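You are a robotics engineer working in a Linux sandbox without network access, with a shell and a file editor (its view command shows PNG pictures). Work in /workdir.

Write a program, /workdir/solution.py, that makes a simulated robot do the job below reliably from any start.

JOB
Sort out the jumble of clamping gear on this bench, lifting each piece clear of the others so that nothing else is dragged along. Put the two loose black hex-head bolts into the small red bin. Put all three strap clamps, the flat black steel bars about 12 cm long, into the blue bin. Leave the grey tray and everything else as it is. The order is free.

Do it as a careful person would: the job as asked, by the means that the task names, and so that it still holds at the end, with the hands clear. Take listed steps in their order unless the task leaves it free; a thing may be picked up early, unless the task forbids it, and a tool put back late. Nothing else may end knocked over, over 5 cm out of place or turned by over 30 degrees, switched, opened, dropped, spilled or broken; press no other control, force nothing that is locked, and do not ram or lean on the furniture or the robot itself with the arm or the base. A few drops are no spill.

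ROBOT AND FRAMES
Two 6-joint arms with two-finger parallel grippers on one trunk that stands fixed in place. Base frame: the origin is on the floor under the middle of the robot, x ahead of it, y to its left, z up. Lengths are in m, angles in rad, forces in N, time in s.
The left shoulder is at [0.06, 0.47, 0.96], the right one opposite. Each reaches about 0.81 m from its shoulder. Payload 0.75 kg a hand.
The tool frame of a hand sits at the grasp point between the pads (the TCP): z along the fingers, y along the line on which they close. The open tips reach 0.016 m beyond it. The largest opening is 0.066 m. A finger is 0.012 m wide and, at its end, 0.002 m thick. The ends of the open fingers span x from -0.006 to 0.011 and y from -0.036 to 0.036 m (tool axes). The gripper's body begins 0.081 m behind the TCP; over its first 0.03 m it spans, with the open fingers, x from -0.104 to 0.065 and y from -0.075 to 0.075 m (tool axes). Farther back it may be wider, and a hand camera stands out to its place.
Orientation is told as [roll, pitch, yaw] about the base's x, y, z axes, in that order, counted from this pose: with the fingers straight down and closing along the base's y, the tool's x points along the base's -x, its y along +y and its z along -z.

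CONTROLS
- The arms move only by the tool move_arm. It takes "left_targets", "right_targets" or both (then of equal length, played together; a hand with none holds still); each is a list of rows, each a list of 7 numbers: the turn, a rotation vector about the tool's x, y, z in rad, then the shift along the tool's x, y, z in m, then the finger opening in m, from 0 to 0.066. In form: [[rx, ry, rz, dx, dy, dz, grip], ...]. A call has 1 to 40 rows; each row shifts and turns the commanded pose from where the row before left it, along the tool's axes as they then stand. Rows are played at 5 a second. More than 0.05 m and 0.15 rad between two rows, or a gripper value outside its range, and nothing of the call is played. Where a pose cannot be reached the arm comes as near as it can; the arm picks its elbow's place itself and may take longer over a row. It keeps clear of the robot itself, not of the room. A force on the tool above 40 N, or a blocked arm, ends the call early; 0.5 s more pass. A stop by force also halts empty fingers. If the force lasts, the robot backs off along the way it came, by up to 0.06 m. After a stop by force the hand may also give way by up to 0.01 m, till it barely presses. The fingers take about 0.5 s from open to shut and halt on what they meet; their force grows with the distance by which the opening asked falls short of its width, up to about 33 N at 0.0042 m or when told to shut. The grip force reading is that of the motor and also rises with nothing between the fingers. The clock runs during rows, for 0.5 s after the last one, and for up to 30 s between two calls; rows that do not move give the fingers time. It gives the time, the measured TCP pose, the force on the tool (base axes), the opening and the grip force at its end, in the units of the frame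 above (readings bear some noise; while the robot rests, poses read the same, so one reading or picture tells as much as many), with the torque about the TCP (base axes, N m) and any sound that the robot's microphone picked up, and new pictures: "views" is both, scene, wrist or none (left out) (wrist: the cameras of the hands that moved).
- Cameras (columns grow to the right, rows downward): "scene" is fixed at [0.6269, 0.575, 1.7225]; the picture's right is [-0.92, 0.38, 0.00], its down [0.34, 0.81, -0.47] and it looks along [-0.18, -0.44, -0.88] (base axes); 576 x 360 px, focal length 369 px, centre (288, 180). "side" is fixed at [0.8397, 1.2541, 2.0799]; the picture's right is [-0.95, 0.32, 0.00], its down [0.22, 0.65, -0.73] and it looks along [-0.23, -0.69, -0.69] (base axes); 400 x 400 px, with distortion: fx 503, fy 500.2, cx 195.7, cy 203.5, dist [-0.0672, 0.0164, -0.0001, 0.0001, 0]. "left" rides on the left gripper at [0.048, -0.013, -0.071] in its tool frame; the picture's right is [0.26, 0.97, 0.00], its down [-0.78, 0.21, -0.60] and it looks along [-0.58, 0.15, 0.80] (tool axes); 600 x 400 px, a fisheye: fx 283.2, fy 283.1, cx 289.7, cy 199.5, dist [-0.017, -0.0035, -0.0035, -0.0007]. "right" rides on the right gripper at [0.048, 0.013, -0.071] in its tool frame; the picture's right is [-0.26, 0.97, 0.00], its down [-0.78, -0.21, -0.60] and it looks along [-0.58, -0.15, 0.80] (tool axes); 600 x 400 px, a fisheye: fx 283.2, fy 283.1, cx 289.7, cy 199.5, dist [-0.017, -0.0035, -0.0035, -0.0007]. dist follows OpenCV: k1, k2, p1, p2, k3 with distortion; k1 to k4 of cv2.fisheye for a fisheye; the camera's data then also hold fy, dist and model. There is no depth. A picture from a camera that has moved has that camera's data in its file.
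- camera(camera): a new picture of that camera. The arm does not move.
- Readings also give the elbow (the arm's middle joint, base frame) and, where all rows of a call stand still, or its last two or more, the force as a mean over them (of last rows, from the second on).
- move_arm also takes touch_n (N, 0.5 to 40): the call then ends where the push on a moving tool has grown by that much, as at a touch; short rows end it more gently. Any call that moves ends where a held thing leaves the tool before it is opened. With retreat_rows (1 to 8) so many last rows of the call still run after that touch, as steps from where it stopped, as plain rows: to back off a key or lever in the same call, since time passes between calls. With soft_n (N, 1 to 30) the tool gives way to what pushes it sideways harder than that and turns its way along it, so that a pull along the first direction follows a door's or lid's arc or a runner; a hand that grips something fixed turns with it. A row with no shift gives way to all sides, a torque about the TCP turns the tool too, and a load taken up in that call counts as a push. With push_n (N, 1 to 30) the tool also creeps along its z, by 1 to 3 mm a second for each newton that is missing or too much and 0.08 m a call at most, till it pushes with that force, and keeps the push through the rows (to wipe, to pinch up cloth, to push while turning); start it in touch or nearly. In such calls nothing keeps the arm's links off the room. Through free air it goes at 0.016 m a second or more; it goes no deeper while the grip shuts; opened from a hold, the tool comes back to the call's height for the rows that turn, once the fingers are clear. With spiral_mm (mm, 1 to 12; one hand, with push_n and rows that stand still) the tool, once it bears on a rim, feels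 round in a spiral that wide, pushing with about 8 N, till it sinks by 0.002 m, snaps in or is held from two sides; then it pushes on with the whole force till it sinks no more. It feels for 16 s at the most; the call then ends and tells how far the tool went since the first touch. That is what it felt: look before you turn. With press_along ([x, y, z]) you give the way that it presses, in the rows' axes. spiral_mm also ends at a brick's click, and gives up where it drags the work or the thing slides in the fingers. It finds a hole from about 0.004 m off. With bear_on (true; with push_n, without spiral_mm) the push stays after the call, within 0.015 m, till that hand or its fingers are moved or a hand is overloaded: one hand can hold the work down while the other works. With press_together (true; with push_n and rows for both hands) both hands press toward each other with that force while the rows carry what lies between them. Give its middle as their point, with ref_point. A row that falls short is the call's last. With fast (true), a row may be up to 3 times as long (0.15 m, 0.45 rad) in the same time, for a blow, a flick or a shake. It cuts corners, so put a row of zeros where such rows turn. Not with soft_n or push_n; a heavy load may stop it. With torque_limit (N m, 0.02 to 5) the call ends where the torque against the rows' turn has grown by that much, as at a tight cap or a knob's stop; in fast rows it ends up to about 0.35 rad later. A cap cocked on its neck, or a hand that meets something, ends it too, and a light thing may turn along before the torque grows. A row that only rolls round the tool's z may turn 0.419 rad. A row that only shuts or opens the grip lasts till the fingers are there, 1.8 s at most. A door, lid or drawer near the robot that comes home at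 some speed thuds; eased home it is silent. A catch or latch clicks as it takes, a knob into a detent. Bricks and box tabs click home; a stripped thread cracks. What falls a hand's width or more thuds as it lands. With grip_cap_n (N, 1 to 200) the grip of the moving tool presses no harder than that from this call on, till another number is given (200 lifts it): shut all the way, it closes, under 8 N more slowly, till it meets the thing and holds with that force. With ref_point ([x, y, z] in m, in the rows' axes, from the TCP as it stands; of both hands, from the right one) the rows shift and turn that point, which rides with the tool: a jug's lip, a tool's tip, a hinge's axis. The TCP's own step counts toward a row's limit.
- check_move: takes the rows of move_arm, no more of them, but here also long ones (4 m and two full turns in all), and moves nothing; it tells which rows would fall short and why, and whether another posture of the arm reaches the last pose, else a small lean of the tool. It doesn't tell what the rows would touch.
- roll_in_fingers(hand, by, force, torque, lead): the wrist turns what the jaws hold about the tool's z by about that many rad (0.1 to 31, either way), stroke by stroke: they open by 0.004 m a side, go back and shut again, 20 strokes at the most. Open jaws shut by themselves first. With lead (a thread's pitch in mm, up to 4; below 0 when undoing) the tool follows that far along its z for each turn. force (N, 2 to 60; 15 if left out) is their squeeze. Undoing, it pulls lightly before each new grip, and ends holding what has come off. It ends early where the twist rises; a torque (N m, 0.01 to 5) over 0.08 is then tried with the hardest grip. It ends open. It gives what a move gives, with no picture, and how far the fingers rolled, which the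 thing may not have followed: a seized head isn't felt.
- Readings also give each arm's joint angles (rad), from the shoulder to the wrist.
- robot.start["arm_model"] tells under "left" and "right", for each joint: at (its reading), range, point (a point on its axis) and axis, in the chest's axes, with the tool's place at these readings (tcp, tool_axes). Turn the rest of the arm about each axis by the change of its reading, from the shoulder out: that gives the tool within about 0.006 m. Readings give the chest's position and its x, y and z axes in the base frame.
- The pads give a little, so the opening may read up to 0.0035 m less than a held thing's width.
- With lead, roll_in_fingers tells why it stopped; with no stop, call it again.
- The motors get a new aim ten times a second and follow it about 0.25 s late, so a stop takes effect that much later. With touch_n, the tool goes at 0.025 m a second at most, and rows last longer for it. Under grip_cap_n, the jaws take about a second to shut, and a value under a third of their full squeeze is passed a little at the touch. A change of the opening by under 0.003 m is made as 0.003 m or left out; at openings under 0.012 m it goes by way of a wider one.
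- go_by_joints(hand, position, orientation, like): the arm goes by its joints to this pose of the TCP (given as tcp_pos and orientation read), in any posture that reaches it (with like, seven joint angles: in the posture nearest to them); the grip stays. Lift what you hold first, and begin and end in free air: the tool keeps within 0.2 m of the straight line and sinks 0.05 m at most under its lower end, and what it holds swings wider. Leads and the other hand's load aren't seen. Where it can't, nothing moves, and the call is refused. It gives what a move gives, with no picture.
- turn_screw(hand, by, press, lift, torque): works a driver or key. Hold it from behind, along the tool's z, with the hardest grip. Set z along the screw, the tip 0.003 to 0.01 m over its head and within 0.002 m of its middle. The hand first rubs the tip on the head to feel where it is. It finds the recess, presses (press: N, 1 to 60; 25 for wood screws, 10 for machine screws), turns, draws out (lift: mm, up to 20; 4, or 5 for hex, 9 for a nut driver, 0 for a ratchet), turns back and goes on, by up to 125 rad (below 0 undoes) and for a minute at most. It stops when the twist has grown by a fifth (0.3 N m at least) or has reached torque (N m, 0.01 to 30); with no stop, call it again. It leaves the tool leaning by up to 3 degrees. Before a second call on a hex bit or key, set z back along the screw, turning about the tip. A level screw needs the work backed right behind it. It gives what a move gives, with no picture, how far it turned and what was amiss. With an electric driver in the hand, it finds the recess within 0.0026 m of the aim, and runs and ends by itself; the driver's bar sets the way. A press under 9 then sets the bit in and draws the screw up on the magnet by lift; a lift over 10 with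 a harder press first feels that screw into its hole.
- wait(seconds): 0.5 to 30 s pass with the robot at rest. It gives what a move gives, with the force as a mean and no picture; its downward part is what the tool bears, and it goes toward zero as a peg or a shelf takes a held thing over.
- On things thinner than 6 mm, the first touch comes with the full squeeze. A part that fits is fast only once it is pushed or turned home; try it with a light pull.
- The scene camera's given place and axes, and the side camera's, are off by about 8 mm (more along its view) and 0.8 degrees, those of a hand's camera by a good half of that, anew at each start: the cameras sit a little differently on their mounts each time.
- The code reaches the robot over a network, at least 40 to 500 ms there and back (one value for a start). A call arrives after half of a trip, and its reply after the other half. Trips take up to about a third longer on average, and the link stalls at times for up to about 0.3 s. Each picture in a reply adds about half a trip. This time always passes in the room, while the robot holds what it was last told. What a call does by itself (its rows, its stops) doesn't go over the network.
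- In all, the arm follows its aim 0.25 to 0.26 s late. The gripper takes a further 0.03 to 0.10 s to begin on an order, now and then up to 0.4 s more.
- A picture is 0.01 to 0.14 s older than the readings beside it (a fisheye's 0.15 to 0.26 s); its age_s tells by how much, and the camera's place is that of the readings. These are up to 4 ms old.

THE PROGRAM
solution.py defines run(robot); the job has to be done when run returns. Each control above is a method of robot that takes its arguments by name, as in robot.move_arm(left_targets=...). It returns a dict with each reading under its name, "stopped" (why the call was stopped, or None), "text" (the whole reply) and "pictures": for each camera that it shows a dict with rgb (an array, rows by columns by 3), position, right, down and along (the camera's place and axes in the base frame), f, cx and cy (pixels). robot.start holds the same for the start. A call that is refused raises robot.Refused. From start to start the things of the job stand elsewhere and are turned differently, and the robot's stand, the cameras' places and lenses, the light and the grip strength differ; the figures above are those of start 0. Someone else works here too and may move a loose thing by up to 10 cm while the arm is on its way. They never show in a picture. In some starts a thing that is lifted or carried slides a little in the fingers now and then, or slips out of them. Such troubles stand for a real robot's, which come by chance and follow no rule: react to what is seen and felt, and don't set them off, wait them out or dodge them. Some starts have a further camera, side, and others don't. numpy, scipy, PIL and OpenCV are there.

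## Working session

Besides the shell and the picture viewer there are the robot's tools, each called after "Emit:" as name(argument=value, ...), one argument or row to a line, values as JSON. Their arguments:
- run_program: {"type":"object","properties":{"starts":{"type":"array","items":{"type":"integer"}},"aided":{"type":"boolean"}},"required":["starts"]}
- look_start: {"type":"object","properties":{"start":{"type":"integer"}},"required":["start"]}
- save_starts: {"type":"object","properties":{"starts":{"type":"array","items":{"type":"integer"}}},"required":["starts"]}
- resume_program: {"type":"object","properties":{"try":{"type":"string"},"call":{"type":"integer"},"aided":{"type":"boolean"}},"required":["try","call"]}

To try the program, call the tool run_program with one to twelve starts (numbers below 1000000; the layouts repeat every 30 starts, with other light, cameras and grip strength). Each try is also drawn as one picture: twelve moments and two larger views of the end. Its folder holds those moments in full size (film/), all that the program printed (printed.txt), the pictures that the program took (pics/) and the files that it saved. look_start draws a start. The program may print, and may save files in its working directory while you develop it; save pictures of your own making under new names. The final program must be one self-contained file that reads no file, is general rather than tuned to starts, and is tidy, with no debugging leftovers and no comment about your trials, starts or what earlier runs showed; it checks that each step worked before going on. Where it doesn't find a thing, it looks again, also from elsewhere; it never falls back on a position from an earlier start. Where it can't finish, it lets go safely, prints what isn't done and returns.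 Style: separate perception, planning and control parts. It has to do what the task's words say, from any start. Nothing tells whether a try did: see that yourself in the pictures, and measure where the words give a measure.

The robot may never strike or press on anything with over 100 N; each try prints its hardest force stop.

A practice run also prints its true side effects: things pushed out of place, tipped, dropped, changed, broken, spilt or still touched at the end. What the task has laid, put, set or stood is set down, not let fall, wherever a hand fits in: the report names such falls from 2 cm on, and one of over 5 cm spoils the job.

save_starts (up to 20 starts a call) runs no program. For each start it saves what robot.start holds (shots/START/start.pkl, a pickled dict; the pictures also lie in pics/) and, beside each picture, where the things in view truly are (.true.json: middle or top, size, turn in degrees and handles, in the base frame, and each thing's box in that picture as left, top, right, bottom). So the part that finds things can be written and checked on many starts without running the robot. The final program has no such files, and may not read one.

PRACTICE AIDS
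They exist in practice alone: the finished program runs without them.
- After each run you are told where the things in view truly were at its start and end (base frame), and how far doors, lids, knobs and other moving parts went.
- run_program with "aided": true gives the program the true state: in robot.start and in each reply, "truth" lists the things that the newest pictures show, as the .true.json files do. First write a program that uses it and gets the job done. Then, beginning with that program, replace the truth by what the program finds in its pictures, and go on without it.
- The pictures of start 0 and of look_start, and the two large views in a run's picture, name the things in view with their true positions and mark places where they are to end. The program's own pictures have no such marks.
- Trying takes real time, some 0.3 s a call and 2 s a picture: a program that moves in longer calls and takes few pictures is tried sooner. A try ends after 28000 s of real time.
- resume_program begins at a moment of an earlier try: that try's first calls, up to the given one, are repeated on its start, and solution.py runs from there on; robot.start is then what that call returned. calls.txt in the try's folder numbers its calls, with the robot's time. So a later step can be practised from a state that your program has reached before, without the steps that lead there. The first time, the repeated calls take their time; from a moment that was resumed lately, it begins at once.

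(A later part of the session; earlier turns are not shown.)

```bash
cd /workdir && cat src/65_plan.py
```

```text
# --------------------------------------------------------------------------------------
# Planning: routes, grasps and places
# --------------------------------------------------------------------------------------

CARRY_HEIGHTS = BENCH_TOP + np.array([0.084, 0.097, 0.112])  # of the lowest point of hand and load
HEIGHT_COSTS = np.array([0.9, 0.3, 0.0])
CLUTTER_HEIGHT = BENCH_TOP + 0.08  # the other things on the bench stay below it
CEILING = BENCH_TOP + 0.4  # the tapping arm's bars run above it
BEST_SIGHT = unit(np.array([-0.32, 0.0, 0.95]))  # from a hand's camera, clear of the fingers
GRIP_POINT = np.array([0.003, 0.0, 0.009])
TIP_BEYOND_GRIP = 0.007
DRAWN_IN, PARKED = (0.42, 1.75), (0.42, 1.5)  # upper arm and elbow
DETOUR = np.array([0.5, 0.4, 0.5, 0.8, 0.6, 1.5])
FIRM_DEPTH = 0.013
RELEASE_PLAY = 0.011
HOPELESS = 15.0  # a plan of this cost is not tried
FINGER_POINTS = np.vstack([FINGER.corners[:2], np.linspace(*FINGER.corners[[2, 4]], 18), FINGER.points[::2]])


def finger_points(side, offsets):
    return (FINGER_POINTS + np.multiply.outer(offsets, [[0.0, 1.0, 0.0]])) * (1, side, 1)


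def hand_points(opening, load=None):
    """Points on the hand's edges, and on those of a load given in the tool's frame."""
    parts = [HAND.points, HAND.corners, finger_points(1, opening / 2), finger_points(-1, opening / 2)]
    if load is not None:
        spine = np.linspace(load.shape.low, load.shape.high, 14) * (1, 0, 0)
        parts.append(carry(load.pose, np.vstack([load.shape.corners, load.shape.points[::2], spine])))
    return np.vstack(parts)


def lowest(poses, points):
    return (poses[..., 2, :3] @ points.T).min(-1) + poses[..., 2, 3]


def top_of(thing):
    return carry(thing.pose, thing.shape.corners)[:, 2].max()


def crowding(points, obstacles):
    """A cost for each cloud of points: 0 in the open, 1 at a touch, steep beyond."""
    cost, flat = np.zeros(points.shape[:-2]), points.reshape(-1, 3)
    columns = np.ascontiguousarray(flat.T)
    for thing in obstacles:
        bulk, margin = thing.shape.bulk, thing.shape.margin
        corners = carry(thing.pose, bulk.corners).T
        near = ((columns > corners.min(1, keepdims=True) - margin)
                & (columns < corners.max(1, keepdims=True) + margin)).all(0)
        gaps = np.full(len(flat), margin)
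        gaps[near] = bulk.distance(carry(inverse(thing.pose), flat[near]), margin)
        gap = gaps.reshape(points.shape[:-1]).min(-1)
        cost += ((1 - gap / margin) ** 2 - 1500 * np.minimum(gap, 0)) * margin / 0.008
    return cost


def dense(corners, step=0.07):
    """A path of joint angles through corners, in small steps."""
    parts = [np.linspace(a, b, int(np.abs(b - a).max() / step) + 2)[1:]
             for a, b in zip(corners, corners[1:])]
    return np.vstack([corners[0]] + parts)


def plumb_path(arm, poses, heights, least_upper=-np.inf):
    """Joint angles at heights straight above tool poses."""
    above = shifted(poses[..., None, :, :], np.multiply.outer(heights, UP))
    return arm.with_upper_arm(arm.joints(above), least_upper)


def least_upper_for(shape, joints):
    """The shoulder can hold and lower a heavy load at a distance, but it cannot raise it."""
    return joints[..., UPPER] if shape.heavy else -np.inf


def route_through(arm, corners, points, obstacles):
    """The cost and path of the way through some postures, raised above all that is on the bench."""
    path = dense(corners)
    layers = path[:, None].repeat(len(CARRY_HEIGHTS), 1)
    for _ in range(3):
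        layers = arm.raised(layers, np.maximum(CARRY_HEIGHTS - lowest(arm.tool_pose(layers), points), 0))
    costs = HEIGHT_COSTS + arm.strain(layers) + crowding(arm.swept(layers, points[::3]), obstacles)
    path = layers[np.arange(len(path)), minimum_filter1d(costs.argmin(1), 3)]
    path = dense(arm.stepped(dense([corners[0], *path, corners[-1]])))
    if arm.leeway(path).min() < min(arm.leeway(path[0]), 0) - 0.02:
        return np.inf, path
    swept = arm.swept(path, points)
    tops = swept[:, :len(points), 2].max(1)
    costs = crowding(swept, obstacles) + 40 * np.maximum(tops - max(tops[0], CEILING), 0)
    unavoidable = max(costs[0] - 3, 0)
    return costs.max() - unavoidable + 0.5 * costs.mean(), path


def plan_route(arm, start, goal, opening, obstacles, load=None, detours=0):
    """The cost and path of the best way between two postures. Where it is tight, detours are tried."""
    points, heavy = hand_points(opening, load), bool(load and load.shape.heavy)
    plain = [np.linspace(start, goal, 4)[1:3]]
    plain += [np.array([np.r_[end[0], reach, end[3:]] for end in (start, goal)])
              for reach in [start[1:3], goal[1:3]] + [DRAWN_IN] * (not heavy)]
    best, random = (np.inf, None, plain[0]), np.random.default_rng(0)
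    for rank in range(len(plain) + detours):
        handicap = 0.15 * rank if rank < len(plain) else 0.8
        if best[0] < handicap + 0.15:
            break
        if rank < len(plain):
            vias = plain[rank]
        else:
            parent = best[2] if rank % 3 else plain[random.integers(len(plain))]
            vias = parent + random.normal(size=(2, 6)) * DETOUR * random.random(6) ** 2
            if heavy:
                vias[:, UPPER] = np.sort(np.clip(vias[:, UPPER], start[UPPER], goal[UPPER]))
        cost, path = route_through(arm, [start, *vias, goal], points, obstacles)
        best = min(best, (cost + handicap, path, vias), key=lambda route: route[0])
    return best[:2]


def plan_park(arm, obstacles):
    """A posture near the shoulder with room all round."""
    swivels = -np.sign(arm.shoulder[1]) * np.array([0.15, -0.15, 0.3, 0.45])
    postures = arm.with_wrist(swivels, *np.outer(PARKED, np.ones(4)), FINGERS_DOWN)
    swept = arm.swept(postures, hand_points(FULL_OPENING))
    rooms = [thing.shape.bulk.distance(carry(inverse(thing.pose), swept), 0.06).min(1) for thing in obstacles]
    return postures[np.min(rooms + [np.full(4, 0.06)], 0).argmax()]


def up_to_rim(arm, route, load, target):
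    """A long route only as far as a container's rim, where it pays to look again."""
    poses = arm.tool_pose(route)
    corners = carry(inverse(target.pose) @ poses @ load.pose, load.shape.corners)
    near = np.argmax((np.abs(corners[..., :2]) - target.shape.half).max(-1).min(-1) < 0.025)
    return route[:near] if gap_between(poses[0], poses[near])[0] > 0.07 else route


def from_the_top(pieces):
    """The pieces in groups: those that lean on something, then the clamps, then the bolts."""
    def depth(piece):
        return piece.pose[2, 3] < settled(piece.shape, piece.pose)[2, 3] + 0.008, not piece.shape.heavy

    return [list(group) for _, group in itertools.groupby(sorted(pieces, key=depth), depth)]


def upright_frame(pose):
    """A frame at a lying piece: x along it, y across the faces to grip, z up."""
    side = min(pose[:3, 1:3].T, key=lambda axis: abs(axis[2]))
    along = min(pose[:3, 0], np.cross(pose[:3, 0], side), key=lambda axis: abs(axis[2]))
    side = side * np.copysign(1, np.cross(along, side)[2])
    return make_pose(pose[:3, 3], np.c_[along, side, np.cross(along, side)])


class Load:
    """A piece in the fingers. pose is in the tool's frame, lie in the piece's upright frame."""

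    def __init__(self, piece, pose, lie):
        self.piece, self.shape, self.pose, self.lie = piece, piece.shape, pose, lie


class Grasp:
    """One way to take a piece. pose is that of the open hand in the piece's frame.

    A shallow grasp beside a wall serves only to ease the piece out, along the tool's y.
    """

    def __init__(self, cost, shut_pose, width, depth, plays, load):
        self.cost, self.width, self.depth, self.load = cost, width, depth, load
        self.ease_out = (depth < FIRM_DEPTH) * np.sign(plays[0] - plays[1]) * 0.017
        plays = np.minimum(plays, plays.min() + 0.004)
        self.pose = shut_pose @ make_pose((0, (plays[0] - plays[1]) / 2, 0))
        self.opening = width + plays.sum()


def grasp_options(arm, piece, obstacles):
    """Grasps that the arm reaches and can lift from, best first."""
    frame = upright_frame(piece.pose)
    lie = inverse(frame) @ piece.pose
    waist, bottom = carry(lie, piece.shape.waist), lowest(lie, piece.shape.corners)
    width, top = np.ptp(waist[:, 1]), waist[:, 2].max()
    deepest = max(top - 0.021, bottom + 0.0025)
    tips = [deepest] + [z for z in top - (0.016, 0.01, 0.007) if z > deepest + 0.003 and piece.shape.heavy]
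    steep = 0.24 if piece.shape.heavy else 0.4  # a flat face, unlike a shank, tips under a sideways lean
    flip, pitch, roll, tip, station = np.array(list(itertools.product(
        (0, np.pi), np.linspace(-0.77, 0.77, 15), np.linspace(-steep, steep, 5), tips,
        (-0.015, 0, 0.015) if piece.shape.heavy else [0]))).T
    centres = waist.mean(0) * (1, 1, 0) + np.c_[station, 0 * tip, tip + TIP_BEYOND_GRIP]
    square = about(2, flip) @ FINGERS_DOWN @ about(1, pitch)
    held, shut = (make_pose(centres, axes) @ make_pose(-GRIP_POINT)
                  for axes in (square, about(0, roll) @ square))
    poses = frame @ shut
    joints = arm.joints(poses)
    lifts = plumb_path(arm, poses, [0.025, 0.05], least_upper_for(piece.shape, joints[:, None]))
    costs = (0.8 * pitch ** 2 + 0.7 * (roll / steep) ** 2 + 130 * (tip - deepest) + 70 * np.abs(station)
             + arm.strain(joints) + arm.strain(lifts).max(-1))
    kept = np.flatnonzero(np.isfinite(costs))
    poses, costs, held, lifts = poses[kept], costs[kept], held[kept], lifts[kept]

    plays, chosen = np.array([0.004, 0.006, 0.009, 0.012]), []
    for side in (1, -1):
        points = carry(poses[:, None], finger_points(side, width / 2 + plays))
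        grounded = np.maximum(frame[2, 3] + bottom + 0.001 - points[..., 2].min(-1), 0)
        tightness = (crowding(points, obstacles).cumsum(-1) + 2 * (1 - plays / plays[-1]) ** 2
                     + (grounded / 0.004) ** 2)
        chosen.append(plays[tightness.argmin(-1)])
        costs = costs + tightness.min(-1)
    costs[(top - tip[kept] < FIRM_DEPTH) & (chosen[0] == chosen[1])] = np.inf
    body = carry(np.concatenate([poses[:, None], arm.tool_pose(lifts[:, -1:])], 1), HAND.points)
    costs = costs + crowding(body, obstacles + [piece]).max(-1) + low_body_cost(poses)
    return [Grasp(costs[i], inverse(piece.pose) @ poses[i], width, top - tip[kept[i]], np.array(chosen)[:, i],
                  Load(piece, inverse(held[i]) @ lie, lie))
            for i in np.argsort(costs)[:200]]


def low_body_cost(poses):
    return (np.maximum(CLUTTER_HEIGHT - lowest(poses, HAND.corners), 0) / 0.035) ** 2


def lanes_in(bin_shape, size):
    """Where pieces of a size can lie side by side in a bin, with room for the fingers.

    Each row holds: pattern, lane, x, y, yaw. The lanes of one pattern fit beside each other.
    """
    inner, rows = 2 * (bin_shape.half - WALL), []
    pitch, border = size[1] + 0.016, size[1] / 2 + 0.026
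    for pattern, (way, count, skew) in enumerate(itertools.product((0, 1), (2, 3, 4), np.linspace(-0.34, 0.34, 5))):
        slack = (inner[1 - way] - (count - 1) * pitch - 2 * border) / (count + 1)
        if not -0.002 < slack < 0.016:
            continue
        free = (inner[way] - size[0]) / 2 - 0.006
        for lane, along, flip in itertools.product(
                range(count), np.linspace(-free, free, 1 + 2 * round(free / 0.025)), (0, np.pi)):
            across = (lane - (count - 1) / 2) * (pitch + slack)
            rows.append((pattern, lane, *np.roll((along, across), way), way * np.pi / 2 + flip + skew))
    return np.array(rows)


def place_options(arm, start, load, width, target, obstacles, to_follow, floor):
    """Costs and ways down for the places of a load in a bin, with room for pieces to follow."""
    corners = carry(load.lie, load.shape.corners)
    foot = np.r_[(corners.min(0) + corners.max(0))[:2] / 2, corners[:, 2].min()]
    lanes = lanes_in(target.shape, np.ptp(corners, axis=0)).repeat(6, 0)
    lean, slant = np.resize(list(itertools.product((0.0, 0.13, 0.26), (0, 1))), (len(lanes), 2)).T
    spots = target.pose @ make_pose(np.c_[lanes[:, 2:4], 0 * lean], about(2, lanes[:, 4]))
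    outward = spots[:, :3, 3] - arm.shoulder
    poses = nudged(spots @ make_pose(-foot) @ load.lie @ inverse(load.pose),
                   np.c_[0 * outward, lean[:, None] * unit(np.cross(outward, UP))])

    # A slanted way enters over the pattern's nearest spot and shifts across under the rim.
    nearest = np.where(lanes[:, :1] == lanes[:, 0], np.linalg.norm(outward, axis=1), np.inf).argmin(1)
    entry = slant[:, None] * (outward[nearest] - outward)
    poses = shifted(poses[:, None], entry[:, None] * np.array([[1.0], [0.7], [0.0], [0.0]]))
    levels = np.maximum(CARRY_HEIGHTS[0] - np.array([0.0, 0.017, 0.034, 1.0]), floor)
    least, load_points = least_upper_for(load.shape, start), carry(load.pose, load.shape.corners)
    reached = poses
    for _ in range(3):
        poses = shifted(poses, np.multiply.outer(levels - lowest(reached, load_points), UP))
        ways = arm.with_upper_arm(arm.joints(poses), least)
        reached = arm.tool_pose(ways)
    lying = reached[:, -1] @ load.pose @ inverse(load.lie)
    fall, change = lying[:, 2, 3] + foot[2] - floor, np.abs(ways[:, 0] - start).sum(-1)
    costs = (arm.strain(ways).max(-1) + (fall / 0.012) ** 2 + 12 * (1 - lying[:, 2, 2])
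             + 0.3 * slant + 0.05 * change + np.minimum(2 * change, 1.2) + low_body_cost(reached[:, -1]))
    costs[np.ptp(ways, axis=1).max(-1) > 1.0] = np.inf
    points, kept = hand_points(width + RELEASE_PLAY / 2, load), costs < min(costs.min() + 4, HOPELESS)
    rough = np.full(len(lanes), np.inf)
    rough[kept] = costs[kept] + crowding(carry(reached[kept, ::3], points[::6]), obstacles).max(-1)
    keys, lane_of = np.unique(lanes[:, :2], axis=0, return_inverse=True)
    order = np.argsort(rough)[:kept.sum()]
    kept = np.concatenate([order[lane_of[order] == lane][:3] for lane in range(len(keys))])
    costs = costs[kept] + crowding(carry(reached[kept], points), obstacles).max(-1)

    lane_costs = np.array([costs[lane_of[kept] == lane].min(initial=8.0) for lane in range(len(keys))])
    for lane, key in enumerate(keys):
        others = sorted(lane_costs[(keys[:, 0] == key[0]) & (keys[:, 1] != key[1])])
        costs[lane_of[kept] == lane] += 0.5 * sum((others + [8.0] * to_follow)[:to_follow])
    return costs, ways[kept]


def plan_carry(arm, start, load, width, target, obstacles, to_follow, detours=0):
    """The cost, the route and the way down that bring a load into its bin, or None.

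    Only where the bin's floor has no room is the load laid on what is there already.
    """
    tops = [top_of(thing) + 0.002 for thing in obstacles if thing.shape is load.shape and lies_in(thing, target)]
    for storey, floor in enumerate([BENCH_TOP + FLOOR] + sorted(tops)[-1:]):
        costs, ways = place_options(arm, start, load, width, target, obstacles, to_follow, floor)
        best = (HOPELESS, None, None)
        for i in np.argsort(costs)[:8]:
            if costs[i] < best[0] - 1.5:
                cost, route = plan_route(arm, start, ways[i, 0], width, obstacles, load, detours)
                best = min(best, (cost + costs[i], route, ways[i]), key=lambda plan: plan[0])
        if best[1] is not None:
            return best[0] + storey * HOPELESS, *best[1:]
    return None


def over(arm, pose, opening):
    """The postures straight above a grasp, up to the height at which the hand travels."""
    return plumb_path(arm, pose, np.linspace(0, CARRY_HEIGHTS[0] - lowest(pose, hand_points(opening)), 9))


def plan_lift(arm, pose, load, obstacles):
    """The way up from a grasp, which begins by drawing the piece away from its neighbours."""
    shifts = np.vstack([(0, 0), ring(0.004, 8), ring(0.008, 8)]) @ levelled(pose)[:3, :2].T
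    points = carry(shifted(pose, shifts + 0.008 * UP), hand_points(0.02, load))
    shift = shifts[np.argmin(sum(crowding(points, [thing]) for thing in obstacles) + 3 * np.abs(shifts).sum(1))]
    return plumb_path(arm, shifted(pose, shift), np.linspace(0.006, 0.05, 5),
                      least_upper_for(load.shape, arm.joints(pose)))


def plan_grasp(arm, now, piece, target, obstacles, to_follow):
    """The grasp that serves best for the whole way of a piece into its bin, or None."""
    best, tried = (np.inf, None), []
    for grasp in grasp_options(arm, piece, obstacles):
        if grasp.cost > min(best[0], HOPELESS) or best[0] < grasp.cost + 0.35 * len(tried) + 1.2 < HOPELESS:
            break
        pose = piece.pose @ grasp.pose
        eased = shifted(piece.pose, grasp.ease_out * pose[:3, 1] * (1, 1, 0))
        if (any(within(grasp.pose, other, 0.012, 0.13) for other in tried)
                or grasp.ease_out and any(overlaps(piece.shape, eased, other) for other in obstacles)):
            continue
        tried.append(grasp.pose)
        lifted = plan_lift(arm, pose, grasp.load, obstacles)[-1]
        plan = plan_carry(arm, lifted, grasp.load, grasp.width, target, obstacles, to_follow)
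        if plan is not None:
            above = over(arm, pose, grasp.opening)[-1]
            tightness = crowding(arm.swept(above, hand_points(FULL_OPENING)), obstacles) + arm.strain(above)
            if tightness < HOPELESS / 2:
                cost = grasp.cost + tightness + plan[0] + 0.05 * np.abs(above - now).sum()
                best = min(best, (cost, grasp), key=lambda option: option[0])
    return best[1]


def plan_look(arm, now, camera, spots, obstacles, earlier):
    """A posture from which the camera sees most of the spots anew, or None."""
    centre = spots.mean(0)
    bearing = np.arctan2(*(centre - arm.shoulder)[1::-1])
    swing, pitch, spin, distance = np.array(list(itertools.product(
        (-0.5, 0.0, 0.5), (0.0, 0.25, 0.5, 0.75), (-0.8, -0.4, 0.0, 0.4, 0.8), (0.19, 0.24, 0.3, 0.4)))).T
    axes = about(2, bearing + swing) @ about(1, -pitch) @ about(2, spin) @ FINGERS_DOWN
    poses = make_pose(centre, axes) @ make_pose(-camera.mount[:3, 3] - distance[:, None] * BEST_SIGHT)
    joints, points, eyes = arm.joints(poses), hand_points(FULL_OPENING), poses @ camera.mount
    shown = camera.view.shows(camera.view.pixels(carry(inverse(eyes), spots))).mean(1)
    costs = (arm.strain(joints) + 3 * crowding(arm.swept(joints, points[::3]), obstacles) + 5 * (1 - shown)
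             + 5 * distance + 2 * pitch ** 2 + 0.05 * np.abs(joints - now).sum(-1))
    for eye in earlier:
        costs += 3 * np.exp(-((eyes[:, :3, 3] - eye) ** 2).sum(1) / 0.08 ** 2)
    heights = carry(poses, points)[..., 2]
    costs[(heights.min(1) < CARRY_HEIGHTS[1]) | (heights.max(1) > CEILING) | (joints[:, ELBOW] < 0.6)] = np.inf
    for i in np.argsort(costs)[:6]:
        if costs[i] < HOPELESS and plan_route(arm, now, joints[i], FULL_OPENING, obstacles)[0] < HOPELESS / 4:
            return joints[i]
    return None
```

```bash
cd /workdir && cat src/70_control.py src/80_worker.py src/90_job.py
```

```text
# --------------------------------------------------------------------------------------
# Control
# --------------------------------------------------------------------------------------

BRISK, GENTLE = 0.03, 0.007  # the tool's way in one row
JOINT_PACE = np.array([0.045, 0.035, 0.06, 0.1, 0.1, 0.12])
JOINT_STIFFNESS = np.array([np.inf, 265.0, 227.0, 78.0, 37.0, 10.0])
JOINT_FRICTION = np.array([0.0025, 0.01, 0.008, 0.004, 0.005, 0.004])  # as the lag that it causes
FOLLOW_RATE = 0.6  # the share of the way to its aim that a joint covers in one row
CLAMP_WEIGHT = 6.4
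MOST_ROWS = 40


class Setback(Exception):
    """A step did not work."""


class Hand:
    """Moves one soft arm along paths of joint angles, aiming ahead by what it will lag."""

    def __init__(self, robot, side):
        self.robot, self.side = robot, side
        self.arm, self.motors = ArmModel(robot.start, side), ArmModel(robot.start, side)
        self.opening, self.load = FULL_OPENING, None
        self.take_readings(robot.start)
        self.aim_at_reading()

    @property
    def pose(self):
        return nudged(self.reading, self.arm.offset)

    @property
    def is_empty(self):
        return self.width < 0.008

    def take_readings(self, reply):
        axes = Rotation.from_euler("xyz", reply[self.side + "_orientation"]).as_matrix()
        self.reading = make_pose(reply[self.side + "_tcp_pos"], axes @ FINGERS_DOWN)
        self.joints = self.motors.joints(self.reading)
        self.width = reply[self.side + "_gripper_width"]

    def aim_at_reading(self):
        self.aim, self.heading, self.bias = self.joints, np.zeros(6), np.zeros(6)

    def picture(self):
        return self.robot.camera(camera=self.side)["pictures"][self.side]

    def lag(self, joints):
        """How far the joints come to rest from their aim, by the way in which each last moved."""
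        poses = self.motors.tool_pose(joints + np.vstack([np.zeros(6), 1e-3 * np.eye(6)]))
        falling, rising = -JOINT_FRICTION, JOINT_FRICTION.copy()
        palm = carry(poses[0], -0.1 * UP[None])[0]
        rising[UPPER] = 0.06 * np.linalg.norm((palm - self.motors.shoulder)[:2])
        lag = (falling * (1 + self.heading) + rising * (1 - self.heading)) / 2 + self.bias
        if self.load and self.load.shape.heavy:
            levers = (poses[1:, 2, 3] - poses[0, 2, 3]) / 1e-3
            lag -= 0.6 * CLAMP_WEIGHT * levers / JOINT_STIFFNESS
        return lag

    def paced(self, path, pace):
        """The postures to pass, one a row."""
        path = dense([self.joints, *path])
        ways = np.linalg.norm(np.diff(self.motors.tool_pose(path)[:, :3, 3], axis=0), axis=1)
        spans = np.maximum((np.abs(np.diff(path, axis=0)) / JOINT_PACE).max(1), ways / pace)
        times = np.r_[0, np.cumsum(spans)]
        ticks = np.linspace(0, times[-1], int(times[-1]) + 2)
        return self.arm.stepped(np.stack([np.interp(ticks, times, angles) for angles in path.T], 1))

    def follow(self, path, pace=BRISK, may_touch=False):
        """Moves along the path and tells by how much the tool misses its end."""
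        postures, trailing, rows = self.paced(path, pace), self.joints, []
        for before, joints in zip(postures, [*postures[1:], postures[-1]]):
            motion, step = FOLLOW_RATE * (joints - trailing), np.abs(joints - before)
            trailing = trailing + motion
            self.heading = np.clip(self.heading + motion / 8e-4, -1, 1)
            for resting, moving in ((UPPER, ELBOW), (ELBOW, UPPER)):
                if joints[ELBOW] < STRETCHED + 0.1 and step[resting] < 0.03 * step[moving] > 3e-4:
                    self.heading[resting], trailing[resting] = 0.3 * self.heading[moving], joints[resting]
            aim = joints - self.lag(joints)
            aim[ELBOW] = max(aim[ELBOW], 0.22)
            rows += self.rows_to(aim)
        self.play(rows)
        if not may_touch:
            gain = 0.5 * min(self.joints[ELBOW] / STRETCHED, 1) ** 2
            self.bias = np.clip(self.bias + gain * np.clip(self.joints - postures[-1], -0.02, 0.02), -0.05, 0.05)
        return self.reading[:3, 3] - self.motors.tool_pose(postures[-1])[:3, 3]

    def rows_to(self, aim):
        shift, angle = gap_between(*self.motors.tool_pose(np.array([self.aim, aim])))
        count = int(max(shift / 0.04, angle / 0.14)) + 1
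        poses, self.aim = self.motors.tool_pose(np.linspace(self.aim, aim, count + 1)), aim
        return [np.r_[turn_vector(step[:3, :3]), step[:3, 3]] for step in inverse(poses[:-1]) @ poses[1:]]

    def grip(self, opening):
        self.opening = min(opening, FULL_OPENING)
        self.play(np.zeros((3, 6)))

    def play(self, rows):
        for first in range(0, len(rows), MOST_ROWS):
            targets = [[*map(float, row), float(self.opening)] for row in rows[first:first + MOST_ROWS]]
            reply = self.robot.move_arm(**{self.side + "_targets": targets})
            self.take_readings(reply)
            if reply["stopped"] or "out of reach" in reply["text"]:
                self.aim_at_reading()
                raise Setback(reply["stopped"] or "out of reach")
            if self.load and self.is_empty:
                raise Setback(f"the {self.load.piece.name} slipped out")
# --------------------------------------------------------------------------------------
# The steps of one arm
# --------------------------------------------------------------------------------------

class Worker:
    """One arm with its camera. A step that does not work raises a Setback.

    way_out holds the postures by which the hand came down among the things, lowest first.
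    """

    def __init__(self, hand, camera, scene):
        self.hand, self.arm, self.camera, self.scene = hand, hand.arm, camera, scene
        self.parked, self.way_out = False, []

    def take_picture(self):
        hand, camera = self.hand, self.camera
        doubt = camera.advance(hand.picture(), hand.reading, hand.width, hand.load)
        self.scene.estimate.loosen(camera, doubt)

    def look(self):
        self.take_picture()
        self.scene.see(self.camera)
        self.arm.offset = self.camera.offset

    def watch(self, thing, expected):
        self.look()
        if thing.pose is None or not within(thing.pose, expected, 0.008, 0.12):
            raise Setback(f"the {thing.name} is not where it was seen before")

    def travel(self, joints):
        cost, route = plan_route(self.arm, self.hand.joints, joints, FULL_OPENING, self.scene.obstacles(), detours=200)
        if cost > HOPELESS:
            raise Setback("the hand's way is not free")
        self.parked, self.way_out, self.hand.opening = False, [], FULL_OPENING
        self.hand.follow(route)

    def face(self, spots, earlier):
        """Brings the camera to see the spots from a new place, and tells whether there is one."""
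        joints = plan_look(self.arm, self.hand.joints, self.camera, spots, self.scene.obstacles(), earlier)
        if joints is not None:
            earlier.append((self.arm.tool_pose(joints) @ self.camera.mount)[:3, 3])
            self.travel(joints)
        return joints is not None

    def park(self):
        if not self.parked:
            self.travel(plan_park(self.arm, self.scene.obstacles()))
            self.parked = True

    def least_upper(self):
        return least_upper_for(self.hand.load.shape, self.hand.joints) if self.hand.load else -np.inf

    def rise(self, heights, pose, may_touch=False):
        """Moves through heights above a pose, and tells by how much it misses the last."""
        return self.hand.follow(plumb_path(self.arm, pose, heights, self.least_upper()), GENTLE, may_touch)

    def take(self, piece, grasp):
        hand, planned_for = self.hand, piece.pose
        self.travel(over(self.arm, piece.pose @ grasp.pose, grasp.opening)[-1])
        self.watch(piece, planned_for)
        pose, hand.opening = piece.pose @ grasp.pose, grasp.opening
        self.way_out = over(self.arm, pose, grasp.opening)
        hover = top_of(piece) + 0.015 - lowest(pose, hand_points(grasp.opening))
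        self.rise([hover], pose)
        self.watch(piece, planned_for)
        miss = self.rise(np.linspace(hover - 0.008, 0, 3), piece.pose @ grasp.pose, may_touch=True)
        if miss[2] > (grasp.depth if grasp.ease_out else 0.007):
            raise Setback(f"the fingers did not get down beside the {piece.name}")
        hand.grip(0.0)
        self.scene.lose(piece)
        if abs(hand.width - grasp.width) > 0.003:
            raise Setback(f"the fingers did not shut on the {piece.name} alone")
        hand.load = Load(piece, shifted(grasp.load.pose, -miss @ hand.pose[:3, :3] * (1, 0, 1)), grasp.load.lie)
        self.scene.stir(hand.pose[:3, 3])

    def lift(self):
        self.hand.follow(plan_lift(self.arm, self.hand.pose, self.hand.load, self.scene.obstacles()), GENTLE)

    def feel_down(self, pose, depth=0.03):
        """Lowers the load through a pose until it rests, and tells how far above that pose it does."""
        for height in np.arange(0.003, -depth, -0.004):
            if self.rise([height], pose, may_touch=True)[2] > 0.0045:
                break
        self.rise([0.0], self.hand.pose, may_touch=True)
        return self.hand.pose[2, 3] - pose[2, 3]

    def let_go(self):
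        hand, load = self.hand, self.hand.load
        self.scene.stir(hand.pose[:3, 3])
        self.scene.place(load.piece, settled(load.shape, hand.pose @ load.pose))
        hand.load = None
        self.get_clear()

    def ease_out(self, distance):
        """Sets the load down a little farther from the wall beside it."""
        hand = self.hand
        pose = shifted(hand.pose, distance * unit(hand.pose[:3, 1] * (1, 1, 0)))
        self.rise([0.008], hand.pose)
        self.rise([0.008], pose)
        self.way_out = over(self.arm, pose, hand.width)[:-2]
        self.feel_down(pose)
        self.let_go()

    def approach(self, target, to_follow):
        """Carries the load over a container, looking on the way, and gives the way down into it."""
        hand, arm = self.hand, self.arm
        for _ in range(7):
            self.look()
            if target.pose is None:
                raise Setback(f"the {target.name} is not where it was seen before")
            plan = plan_carry(arm, hand.joints, hand.load, hand.width, target, self.scene.obstacles(), to_follow, detours=40)
            if plan is None:
                break
            _, route, way = plan
            if within(hand.pose, arm.tool_pose(way[0]), 0.015, 0.15):
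                return way
            self.way_out = []
            hand.follow(up_to_rim(arm, route, hand.load, target))
        raise Setback(f"there is no way into the {target.name}")

    def deliver(self, target, to_follow):
        hand, way = self.hand, self.approach(target, to_follow)
        self.way_out = way[::-1]
        if hand.follow(way[1:-1], GENTLE)[2] > 0.02 or self.feel_down(self.arm.tool_pose(way[-1])) > 0.025:
            raise Setback(f"the way down into the {target.name} is blocked")
        self.let_go()
        hand.grip(FULL_OPENING)
        self.look()

    def put_down_here(self):
        hand = self.hand
        self.way_out = [hand.joints]
        self.feel_down(hand.pose, lowest(hand.pose @ hand.load.pose, hand.load.shape.corners) - BENCH_TOP + 0.01)
        self.let_go()

    def get_clear(self):
        """Takes the hand back up from among the things, with nothing in it but its load."""
        hand, arm = self.hand, self.arm
        if hand.load and hand.is_empty:
            hand.load.piece.last_seen, hand.load = hand.pose @ hand.load.pose, None
        if not hand.load and hand.opening == 0:
            hand.grip(hand.width + RELEASE_PLAY)
        higher = [joints for joints in self.way_out if arm.tool_pose(joints)[2, 3] > hand.pose[2, 3] + 0.008]
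        if higher:
            path = arm.with_upper_arm(np.array(higher), self.least_upper())
            hand.follow([hand.joints, *path[arm.leeway(path) > -0.02]], 2 * GENTLE)
        self.way_out = []
# --------------------------------------------------------------------------------------
# The job
# --------------------------------------------------------------------------------------

MOST_STEPS = 120
MOST_SURVEYS = 6
MOST_PICKS = 8  # of one piece
MOST_DELIVERIES = 4  # after one pick


class Job:
    """Chooses what to do next. Each kind of step tells whether there was anything for it to do."""

    def __init__(self, robot):
        self.robot, pictures = robot, robot.start["pictures"]
        hands = [Hand(robot, side) for side in ("left", "right")]
        eyes = [HandCamera(hand.side, pictures[hand.side], hand.reading, hand.width) for hand in hands]
        self.fixed_cameras = [Camera(name, pictures[name]) for name in ("scene", "side") if name in pictures]
        self.scene = scene = Scene(self.fixed_cameras + eyes)
        self.workers = [Worker(hand, eye, scene) for hand, eye in zip(hands, eyes)]
        self.active, self.set_back = self.workers[0], False
        self.targets = dict.fromkeys(scene.clamps, scene.blue_bin) | dict.fromkeys(scene.bolts, scene.red_bin)
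        self.picks, self.searches = dict.fromkeys(scene.pieces, 0), dict.fromkeys(scene.pieces, 0)
        self.surveys, self.viewpoints, self.deliveries, self.delivered = 0, [], 0, set()

    def undone(self):
        return [piece for piece, target in self.targets.items() if not lies_in(piece, target)]

    def to_follow(self, piece):
        return sum(other.shape is piece.shape and other is not piece for other in self.undone())

    def workers_near(self, place):
        """Both arms, with the nearer one first. The one at work has a head start."""
        return sorted(self.workers, key=lambda worker: (np.linalg.norm(worker.arm.shoulder - place)
                                                        - 0.15 * (worker is self.active)))

    def call_out(self, worker):
        """Gives the room over the bench to one arm."""
        for other in self.workers:
            if other is not worker:
                other.park()
        self.active = worker
        return worker

    def find_fixtures(self):
        self.scene.find_fixtures()
        for worker in self.workers:
            worker.arm.offset = worker.camera.offset

    def survey(self):
        """Looks for missing large things with all cameras, then again from other places."""
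        if all(thing.pose is not None for thing in self.scene.fixtures):
            self.surveys = 0
            return False
        if self.surveys >= (1 if self.active.hand.load else MOST_SURVEYS):
            return False
        self.surveys += 1
        if self.surveys == 2:
            self.call_out(self.active).park()
        elif self.surveys > 2:
            worker = self.call_out(self.workers[self.surveys % 2])
            half = shifted(WORK_AREA, (0, np.copysign(0.25, worker.arm.shoulder[1]), 0))
            worker.face(spots_around(half, (0.25, 0.25), 0.08), self.viewpoints)
        for camera in self.fixed_cameras:
            camera.take(self.robot.camera(camera=camera.name)["pictures"][camera.name])
        for worker in self.workers:
            worker.take_picture()
        self.find_fixtures()
        return True

    def seek(self, thorough):
        """Looks for a missing piece: at first near where it should be, and later all around."""
        for piece in self.scene.pieces:
            lead = self.scene.tray.pose if piece.last_seen is None else piece.last_seen
            if piece.pose is None and lead is not None and self.searches[piece] <= thorough:
                self.searches[piece] += 1
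                everywhere = thorough and piece not in self.delivered
                for spots, walled in self.scene.areas_around(lead[:3, 3])[:None if everywhere else 2]:
                    if self.search_area(piece, spots, 0.5 if walled else 0.56):
                        self.searches[piece] = 0
                        break
                return True
        return False

    def search_area(self, piece, spots, least_score):
        """Looks at an area from several places, and tells whether the piece was found."""
        near, other = self.workers_near(spots.mean(0))
        if np.linalg.norm(other.arm.shoulder - spots.mean(0)) > 0.7:
            other = near
        viewpoints = []
        for worker in (near, near, near, other):
            if self.call_out(worker).face(spots[::len(spots) // 40], viewpoints):
                worker.look()
                if len(viewpoints) > 1:
                    self.scene.find_pieces(worker.camera, spots, least_score, tilting=len(viewpoints) > 2)
            if piece.pose is not None:
                return True
        return False

    def choose(self):
        """The piece to take next, with its arm and grasp: high ones first, then from far to near."""
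        pieces = [piece for piece in self.undone() if piece.pose is not None
                  and self.targets[piece].pose is not None and self.picks[piece] < MOST_PICKS]
        for choice, layer in itertools.product((0, 1), from_the_top(pieces)):
            options = []
            for piece in layer:
                target = self.targets[piece]
                worker = self.workers_near(target.pose[:3, 3])[choice]
                grasp = plan_grasp(worker.arm, worker.hand.joints, piece, target,
                                   self.scene.obstacles(piece), self.to_follow(piece))
                if grasp:
                    reach = np.linalg.norm(piece.pose[:3, 3] - worker.arm.shoulder)
                    order = bool(grasp.ease_out), -reach if piece.shape.heavy else grasp.cost
                    options.append((order, worker, piece, grasp))
            if options:
                return min(options, key=lambda option: option[0])[1:]
        return None

    def pick(self):
        if not (chosen := self.choose()):
            return False
        worker, piece, grasp = chosen
        self.picks[piece] += 1
        self.deliveries = 0
        self.delivered.discard(piece)
        self.call_out(worker).take(piece, grasp)
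        if grasp.ease_out and self.picks[piece] <= MOST_PICKS // 2:
            worker.ease_out(grasp.ease_out)
        else:
            worker.lift()
        return True

    def unload(self):
        """Brings the held piece into its bin; failing that, back into the tray or just down."""
        worker, load = self.active, self.active.hand.load
        if not load:
            return False
        self.deliveries += 1
        if self.deliveries <= MOST_DELIVERIES:
            worker.deliver(self.targets[load.piece], self.to_follow(load.piece))
            self.delivered.add(load.piece)
        elif self.deliveries == MOST_DELIVERIES + 1:
            worker.deliver(self.scene.tray, 0)
        else:
            worker.put_down_here()
        return True

    def recover(self):
        if not self.set_back:
            return False
        self.scene.stir(self.active.hand.pose[:3, 3])
        self.active.get_clear()
        self.set_back = False
        return True

    def withdraw(self):
        self.call_out(self.active).park()
        return False

    def repeat(self, steps, most):
        """Again and again, takes the first of the steps that has anything to do."""
        for _ in range(most):
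            try:
                if not any(step() for step in steps):
                    return
            except (Setback, self.robot.Refused) as setback:
                print(f"Setback: {setback}")
                self.set_back = True

    def run(self):
        self.find_fixtures()
        self.repeat([self.recover, self.survey, self.unload, lambda: self.seek(False), self.pick,
                     lambda: self.seek(True)], MOST_STEPS)
        self.repeat([self.recover, self.unload, self.withdraw], 3 * MOST_DELIVERIES)
        for piece in self.undone():
            print(f"Not done: a {piece.name} is not seen in the {self.targets[piece].name}.")


def run(robot):
    Job(robot).run()
```

```bash
cd /workdir && cat dev/fake.py dev/f2.sh dev/logw.py dev/tools.py dev/build.sh dev/ed.py; ls runs | tail -20
```

```text
"""kinematic harness: real Job logic + planners, perfect perception. usage: fake.py mode starts..."""
from tools import *
import sol,time,io,contextlib
class R:
    class Refused(Exception): pass
def simulate(s,change=None,verbose=False):
    r=R(); r.start=start(s); job=Job(r); sc=job.scene; A=true_things(truth(s)); info=dict(beam=1,q3=9,picks=0,bin=1,piece=1,lean=0,tilt=0,cost=[]); 
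    if change: info['change']=change(A,np.random.default_rng(s))
    def ff():
        for t in sc.fixtures+sc.pieces:
            a=next(a for a in A if a.shape is t.shape); A.remove(a); t.pose=a.pose
    sc.find_fixtures=ff
    for w in job.workers:
        def mk(w):
            h=w.hand
            def follow(path,pace=BRISK,may_touch=False):
                if h.load and may_touch and lowest(h.arm.tool_pose(path[-1])@h.load.pose,h.load.shape.corners)<BENCH_TOP+.002: return .005*UP
                p=dense(h.paced(path,pace)); h.joints=p[-1]; h.reading=h.motors.tool_pose(p[-1])
                if not h.load and h.opening>0: h.width=h.opening
                P=h.arm.swept(p,hand_points(h.width,h.load)); g=lambda t:t.shape.bulk.distance(carry(inverse(t.pose),P),.05).min(-1)
                b=np.min([BEAM.distance(carry(inverse(shifted(B,np.r_[d,0])),P),.05).min(-1) for d in ring(.012,4,2.6) for B in (sc.beam.pose,sc.beam.pose@SECOND_BEAM)],0)
                if b.min()<b[0]-.001: info[h.side]=min(info.get(h.side,1),b.min())
                info['q3']=min(info['q3'],p[:,2].min()); info['bin']=min(info['bin'],g(sc.blue_bin).min(),g(sc.red_bin).min())
                for t in sc.pieces:
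                    if lies_in(t,job.targets[t]) and h.load: info['piece']=min(info['piece'],g(t).min())
                if h.load: info['lean']=max(info['lean'],np.arccos((h.arm.tool_pose(p)@h.load.pose@inverse(h.load.lie))[:,2,2].min().clip(-1,1)))
                if verbose: print('  ',h.side,len(p),I(h.pose[:3,3]),I(p[-1]),I(b.min()))
                return np.zeros(3)
            def grip(o): h.opening=o; h.width=o or w.gw
            h.follow,h.grip=follow,grip; w.look=lambda:None; tk=w.take; lg=w.let_go
            def take(p,g):
                if verbose: print('take',I(p.pose[:3,3]),(p.pose@g.pose)[2,:2],I([g.opening,g.depth]))
                w.gw=g.width; info['picks']+=1; info['cost'].append(round(float(g.cost),1)); tk(p,g)
            def let_go(): info['tilt']=max(info['tilt'],np.arccos((h.pose@h.load.pose@inverse(h.load.lie))[2,2].clip(-1,1))); lg()
            w.take,w.let_go=take,let_go
        mk(w)
    o=io.StringIO(); t0=time.time()
    with contextlib.redirect_stdout(sys.stdout if verbose else o): job.run()
    print(s,'beam %d,%d q3 %.2f bin %d pc %d lean %.2f tilt %.2f'%(1e3*info.get('left',.05),1e3*info.get('right',.05),info['q3'],1e3*info['bin'],1e3*info['piece'],info['lean'],info['tilt']),info['cost'],info.get('change',''),'%.0fs'%(time.time()-t0),*sorted({l[:42] for l in o.getvalue().splitlines()}),flush=True)
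    return job
def mover(shapes):
    def f(A,rng):
        tray=next(a for a in A if a.shape is TRAY); t=rng.choice([a for a in A if a.shape in shapes])
        for _ in range(200):
            d=np.r_[ring(rng.uniform(.03,.1),1,rng.uniform(0,6.3))[0],0]; p=shifted(t.pose,d); c=carry(p,t.shape.corners)-tray.pose[:3,3]
            if c[:,0].min()<-.103 or abs(c[:,1]).max()>.45: continue
            if all(a.shape.distance(carry(inverse(a.pose)@shifted(p,.004*UP),t.shape.points),.01).min()>.002 for a in A if a is not t): break
        else: return 'none'
        t.pose=p; return t.name[:9]+str(I(d[:2]))
    return f
if __name__=='__main__':
    ch={'n':None,'bin':mover([BLUE_BIN]),'red':mover([RED_BIN]),'piece':mover([CLAMP,BOLT])}[sys.argv[1]]
    for s in map(int,sys.argv[2:]): simulate(s,ch)
#!/bin/bash
# f2.sh mode a b : harness on starts a..b on two cores
cd /workdir; dev/build.sh dev/sol.py; cd dev; export OMP_NUM_THREADS=1
python3 fake.py $1 $(seq $2 2 $3) > /tmp/f1 2>&1 & python3 fake.py $1 $(seq $(($2+1)) 2 $3) > /tmp/f2 2>&1; wait; cat /tmp/f1 /tmp/f2 | sort -n -s -k1,1
import pickle,time,traceback
LOG=[]; CALLS=[]; OUT=open('out.txt','w'); JOB=[]
def P(*a): print(*a,file=OUT,flush=True)
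I=lambda v:(np.asarray(v)*1e3).round().astype(int)
class Tap:
    def __init__(s,r): s.r=r; s.start=r.start; s.Refused=r.Refused; CALLS.append(('start',None,r.start)); s.truth=r.start.get('truth')
    def camera(s,**k): x=s.r.camera(**k); CALLS.append(('camera',k,x)); s.truth=x.get('truth'); return x
    def move_arm(s,**k): x=s.r.move_arm(**k); CALLS.append(('move',k,x)); return x
_f=Hand.follow
def follow(s,path,pace=BRISK,may_touch=False):
    q0=s.joints
    try: m=_f(s,path,pace,may_touch)
    except Setback as e: P('  STOP',len(CALLS)-1,e,s.joints.round(2),'dq',I(path[-1]-q0)); raise
    P('   ',s.side[0],'c%d t%.0f'%(len(CALLS)-1,s.t),'q',I(s.joints[:3]),'e',I(s.joints-path[-1]),'mm',I(m),'F',s.F,'w',s.width); return m
Hand.follow=follow
_t=Hand.take_readings
def tr(s,r): _t(s,r); s.F=round(np.linalg.norm(r[s.side+'_contact_force'])); s.t=r['t']
Hand.take_readings=tr
def short(sc,t): return (t.name[:4] if t in sc.fixtures else t.name[0]+str(sc.pieces.index(t)))
def where(p): return '%s %d'%(I(p[:3,3]),np.degrees(np.arctan2(p[1,0],p[0,0])))+('' if p[2,2]>.99 else ' z%s'%p[2,:3].round(2))
_l=Worker.look
def look(s):
    h=s.hand; sc=s.scene; before=h.load and h.load.pose; t0=time.time(); prior=[t.pose for t in sc.fixtures+sc.pieces]; cov=sc.estimate.covariance.copy(); off=s.camera.offset; last=s.camera.reading
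    _l(s); v=s.camera.view
    P('  look',len(LOG),'c%d'%(len(CALLS)-1),I(h.pose[:3,3]),I(s.arm.offset),' '.join('%s:%.2f'%(short(sc,t),x) for t in sc.known() for x in [sc.support(t,v)] if x<1),'%.1fs'%(time.time()-t0))
    LOG.append(dict(call=len(CALLS)-1,pose=h.pose,mount=s.camera.mount,width=h.width,reading=h.reading,side=h.side,load=h.load and (h.load.piece.name,h.load.pose),load0=before,things=[(t.name,t.pose) for t in sc.known()],prior=prior,cov=cov,off=off,last=last))
Worker.look=look
def wrap(cls,name,show):
    f=getattr(cls,name)
    def g(s,*a,**k):
        m=show(s,*a,**k)
        if m is not None: P(name.upper(),m)
        try: return f(s,*a,**k)
        except Setback as e:
            if cls is Job: P('SETBACK',e)
            raise
    setattr(cls,name,g)
for n in ('survey','unload','seek','pick','recover','withdraw'): wrap(Job,n,lambda s,*a:None)
wrap(Scene,'lose',lambda s,t:short(s,t))
wrap(Scene,'place',lambda s,t,p:None if getattr(s,'quiet',0) else short(s,t)+' '+where(p))
wrap(Worker,'take',lambda s,p,g:'%s %s cost %.1f %s lean %s'%(short(s.scene,p),where(p.pose),g.cost,I([g.opening,g.depth,g.ease_out]),(p.pose@g.pose)[2,:2].round(2)))
wrap(Worker,'deliver',lambda s,t,n:t.name)
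wrap(Worker,'face',lambda s,sp,e:I(sp.mean(0)))
_ff=Scene.find_fixtures
def ff(s):
    s.quiet=1; t0=time.time(); _ff(s); s.quiet=0; P('FIXTURES',[t.pose is not None and where(t.pose) for t in s.fixtures],'%.0fs'%(time.time()-t0))
Scene.find_fixtures=ff
_c=Search.candidates
def cand(s,spots,tilting=False):
    f=_c(s,spots,tilting)
    if not getattr(JOB[0].scene,'quiet',0): P('      cand',len(s.views),'; '.join('%.2f %s'%(a,where(p)) for a,p in f[:4]))
    return f
Search.candidates=cand
_pc=plan_carry
def plan_carry(arm,start,load,*a):
    r=_pc(arm,start,load,*a)
    if JOB[0].active.hand.load: P('      carry',r and '%.1f to %s'%(r[0],where(arm.tool_pose(r[2][-1])@load.pose)))
    return r
def run(robot):
    t0=time.time()
    try: JOB.append(Job(Tap(robot))); (main(JOB[0]) if 'main' in globals() else JOB[0].run())
    except Exception as e: P(traceback.format_exc()); print(traceback.format_exc()[-300:])
    finally: P('END %.0fs real %.0fs cpu'%(time.time()-t0,time.process_time())); pickle.dump((LOG,CALLS),open('log.pkl','wb'))
import sys; sys.path.insert(0,'/workdir/dev')
from mont import *; from truth import *; from sol import *
def true_pose(t):
    n=t['name']; c=np.array(t['centre']); R=turn([0,0,np.radians(t.get('yaw',0))])
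    if 'tray' in n: return TRAY,make_pose([*c[:2],BENCH_TOP],R)
    if n=='reject bin': return RED_BIN,make_pose([*c[:2],BENCH_TOP],R@turn([0,0,np.pi/2]))
    if n=='parts bin': return BLUE_BIN,make_pose([*c[:2],BENCH_TOP],R@turn([0,0,np.pi/2]))
    if 'strap' in n: return CLAMP,make_pose(c+R@[.0025,0,-.0025],R@turn([0,0,np.pi]))
    if 'bolt' in n: return BOLT,make_pose(c+R@[-.007,0,-.0003],R@turn([0,.08,0]))
    return None,None
def true_things(T):
    out=[]
    for t in T:
        sh,p=true_pose(t)
        if sh is not None: out.append(Thing(t['name'],sh,p))
        if sh is TRAY:
            c=p[:3,3]
            out.append(Thing('beam',BEAM,make_pose(c+[.385,.39,0],turn([0,0,np.arctan2(-.487,-.276)]))@make_pose([.6,0,0])))
    return out
def draw(view,things,k=1.5,blockers=None):
    im=cv2.resize(view.rgb[...,::-1],None,fx=k,fy=k,interpolation=cv2.INTER_CUBIC)
    cs,_=cv2.findContours(view.clear.astype(np.uint8),cv2.RETR_LIST,cv2.CHAIN_APPROX_SIMPLE)
    cv2.polylines(im,[((c+.5)*k).astype(np.int32) for c in cs],True,(255,255,0),1)
    for t in things:
        o=outline_of(view,t,blockers or things).match(1.5)
        for p,h in zip(o.pixels,o.hits()): cv2.circle(im,tuple(((p+.5)*k-.5).round().astype(int)),1,(0,255,0) if h>.5 else (255,0,255),-1)
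    return im
def read_pose(r,side): return make_pose(r[side+'_tcp_pos'],Rotation.from_euler('xyz',r[side+'_orientation']).as_matrix()@FINGERS_DOWN)
SH={'report tray':TRAY,'reject bin':RED_BIN,'parts bin':BLUE_BIN,'strap clamp':CLAMP,'long hex bolt':BOLT,'tapping arm':BEAM,'beam':BEAM,'tray':TRAY,'red bin':RED_BIN,'blue bin':BLUE_BIN,'bolt':BOLT}
def logview(e):
    v=View(e['pic']); v.pose=e['pose']@e['mount']; m=inverse(e['mount'])
    v.clear=v.lens_area&~v.cover(finger_shape(e['width']).solids,m,4)
    if e['load']: v.clear&=~v.cover(SH[e['load'][0]].solids,m@e['load'][1],6)
    return v,[Thing(n,SH[n],p) for n,p in e['things'] if n not in('bench','beam')]
def log(name): return pickle.load(open(f'/workdir/runs/{name}/log.pkl','rb'))
I=lambda v:(np.asarray(v)*1e3).round().astype(int)
np.set_printoptions(linewidth=200,suppress=True,precision=3)
def regview(s,c):
    pose,m=pickle.load(open('/workdir/dev/reg.pkl','rb'))[s,c]; v=View(start(s)['pictures'][c]); v.pose=pose
    if v.fisheye: v.clear=v.lens_area&~v.cover(finger_shape(.0659).solids,inverse(m),4)
    return v
def crop(v,T,k=4,size=(400,300),blockers=None):
    im=draw(v,T,k,blockers); c=v.pixels(carry(inverse(v.pose),T[0].pose[None,:3,3]))[0]*k
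    return cv2.getRectSubPix(im,size,(float(c[0]),float(c[1])))
import functools,glob
@functools.lru_cache(2)
def runlog(name):
    d=sorted(glob.glob(f'/workdir/runs/{name}'))[-1]; return pickle.load(open(d+'/log.pkl','rb'))
def lv(name,i):
    L,C=runlog(name); e=dict(L[i]); r=C[e['call']][2]; e['pic']=r['pictures'][e['side']]; v,T=logview(e); return v,T,e,r.get('truth')
def sheet(name,looks,out,k=1,cols=2):
    ims=[]
    for i in looks:
        v,T,e,_=lv(name,i); im=draw(v,T,k)
        if e['load']:
            v.clear=v.lens_area&~v.cover(finger_shape(e['width']).solids,inverse(e['mount']),4)
            for p in Outline(v,SH[e['load'][0]],e['pose']@e['load'][1]).match(1.5).pixels: cv2.circle(im,tuple((p*k).round().astype(int)),2,(0,255,255),-1)
        cv2.putText(im,str(i),(5,25),0,.8,(0,255,255),2); ims.append(im)
    while len(ims)%cols: ims.append(0*ims[0])
    cv2.imwrite('/workdir/v/'+out,np.vstack([np.hstack(ims[i:i+cols]) for i in range(0,len(ims),cols)]))
def cmp(name,looks=None):
    L,C=runlog(name)
    for i in looks or range(len(L)):
        e=L[i]; A=true_things(C[e['call']][2]['truth']); out=[]
        for n,p in e['things']:
            c=[t for t in A if t.shape is SH[n]]
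            if c:
                t=min(c,key=lambda t:gap_between(t.pose,p)[0]); q=facing(p,t.pose); d=twist_between(t.pose,q)
                if np.linalg.norm(d[:3])<.05: out.append('%s%s %d,%d,%d'%(n[:2],'*'*int(t.shape.rank==PIECE and (q!=p).any()),*I(d[[0,1,5]])))
        print(i,' | '.join(out))
#!/bin/bash
# build.sh OUT [extra files]
cd /workdir; out=$1; shift
python3 - "$out" "$@" <<'P'
import sys,glob
parts=[open(f).read().strip('\n') for f in sorted(glob.glob('src/*.py'))+sys.argv[2:]]
open(sys.argv[1],'w').write('\n\n\n'.join(parts)+'\n')
P
def sub(f,a,b):
    f='/workdir/src/'+f if '/' not in f else f
    s=open(f).read(); assert s.count(a)==1,(f,a,s.count(a)); open(f,'w').write(s.replace(a,b))
def between(f,a,b,new):
    f='/workdir/src/'+f if '/' not in f else f
    s=open(f).read(); i=s.index(a); j=len(s) if b is None else s.index(b,i); open(f,'w').write(s[:i]+new+s[j:])
003_start0
004_start0
005_start0
006_start0
007_start18
007_start38
007_start48
007_start8
008_start0
009_start27
009_start30
009_start8
012_start11
012_start22
012_start3
012_start8
```

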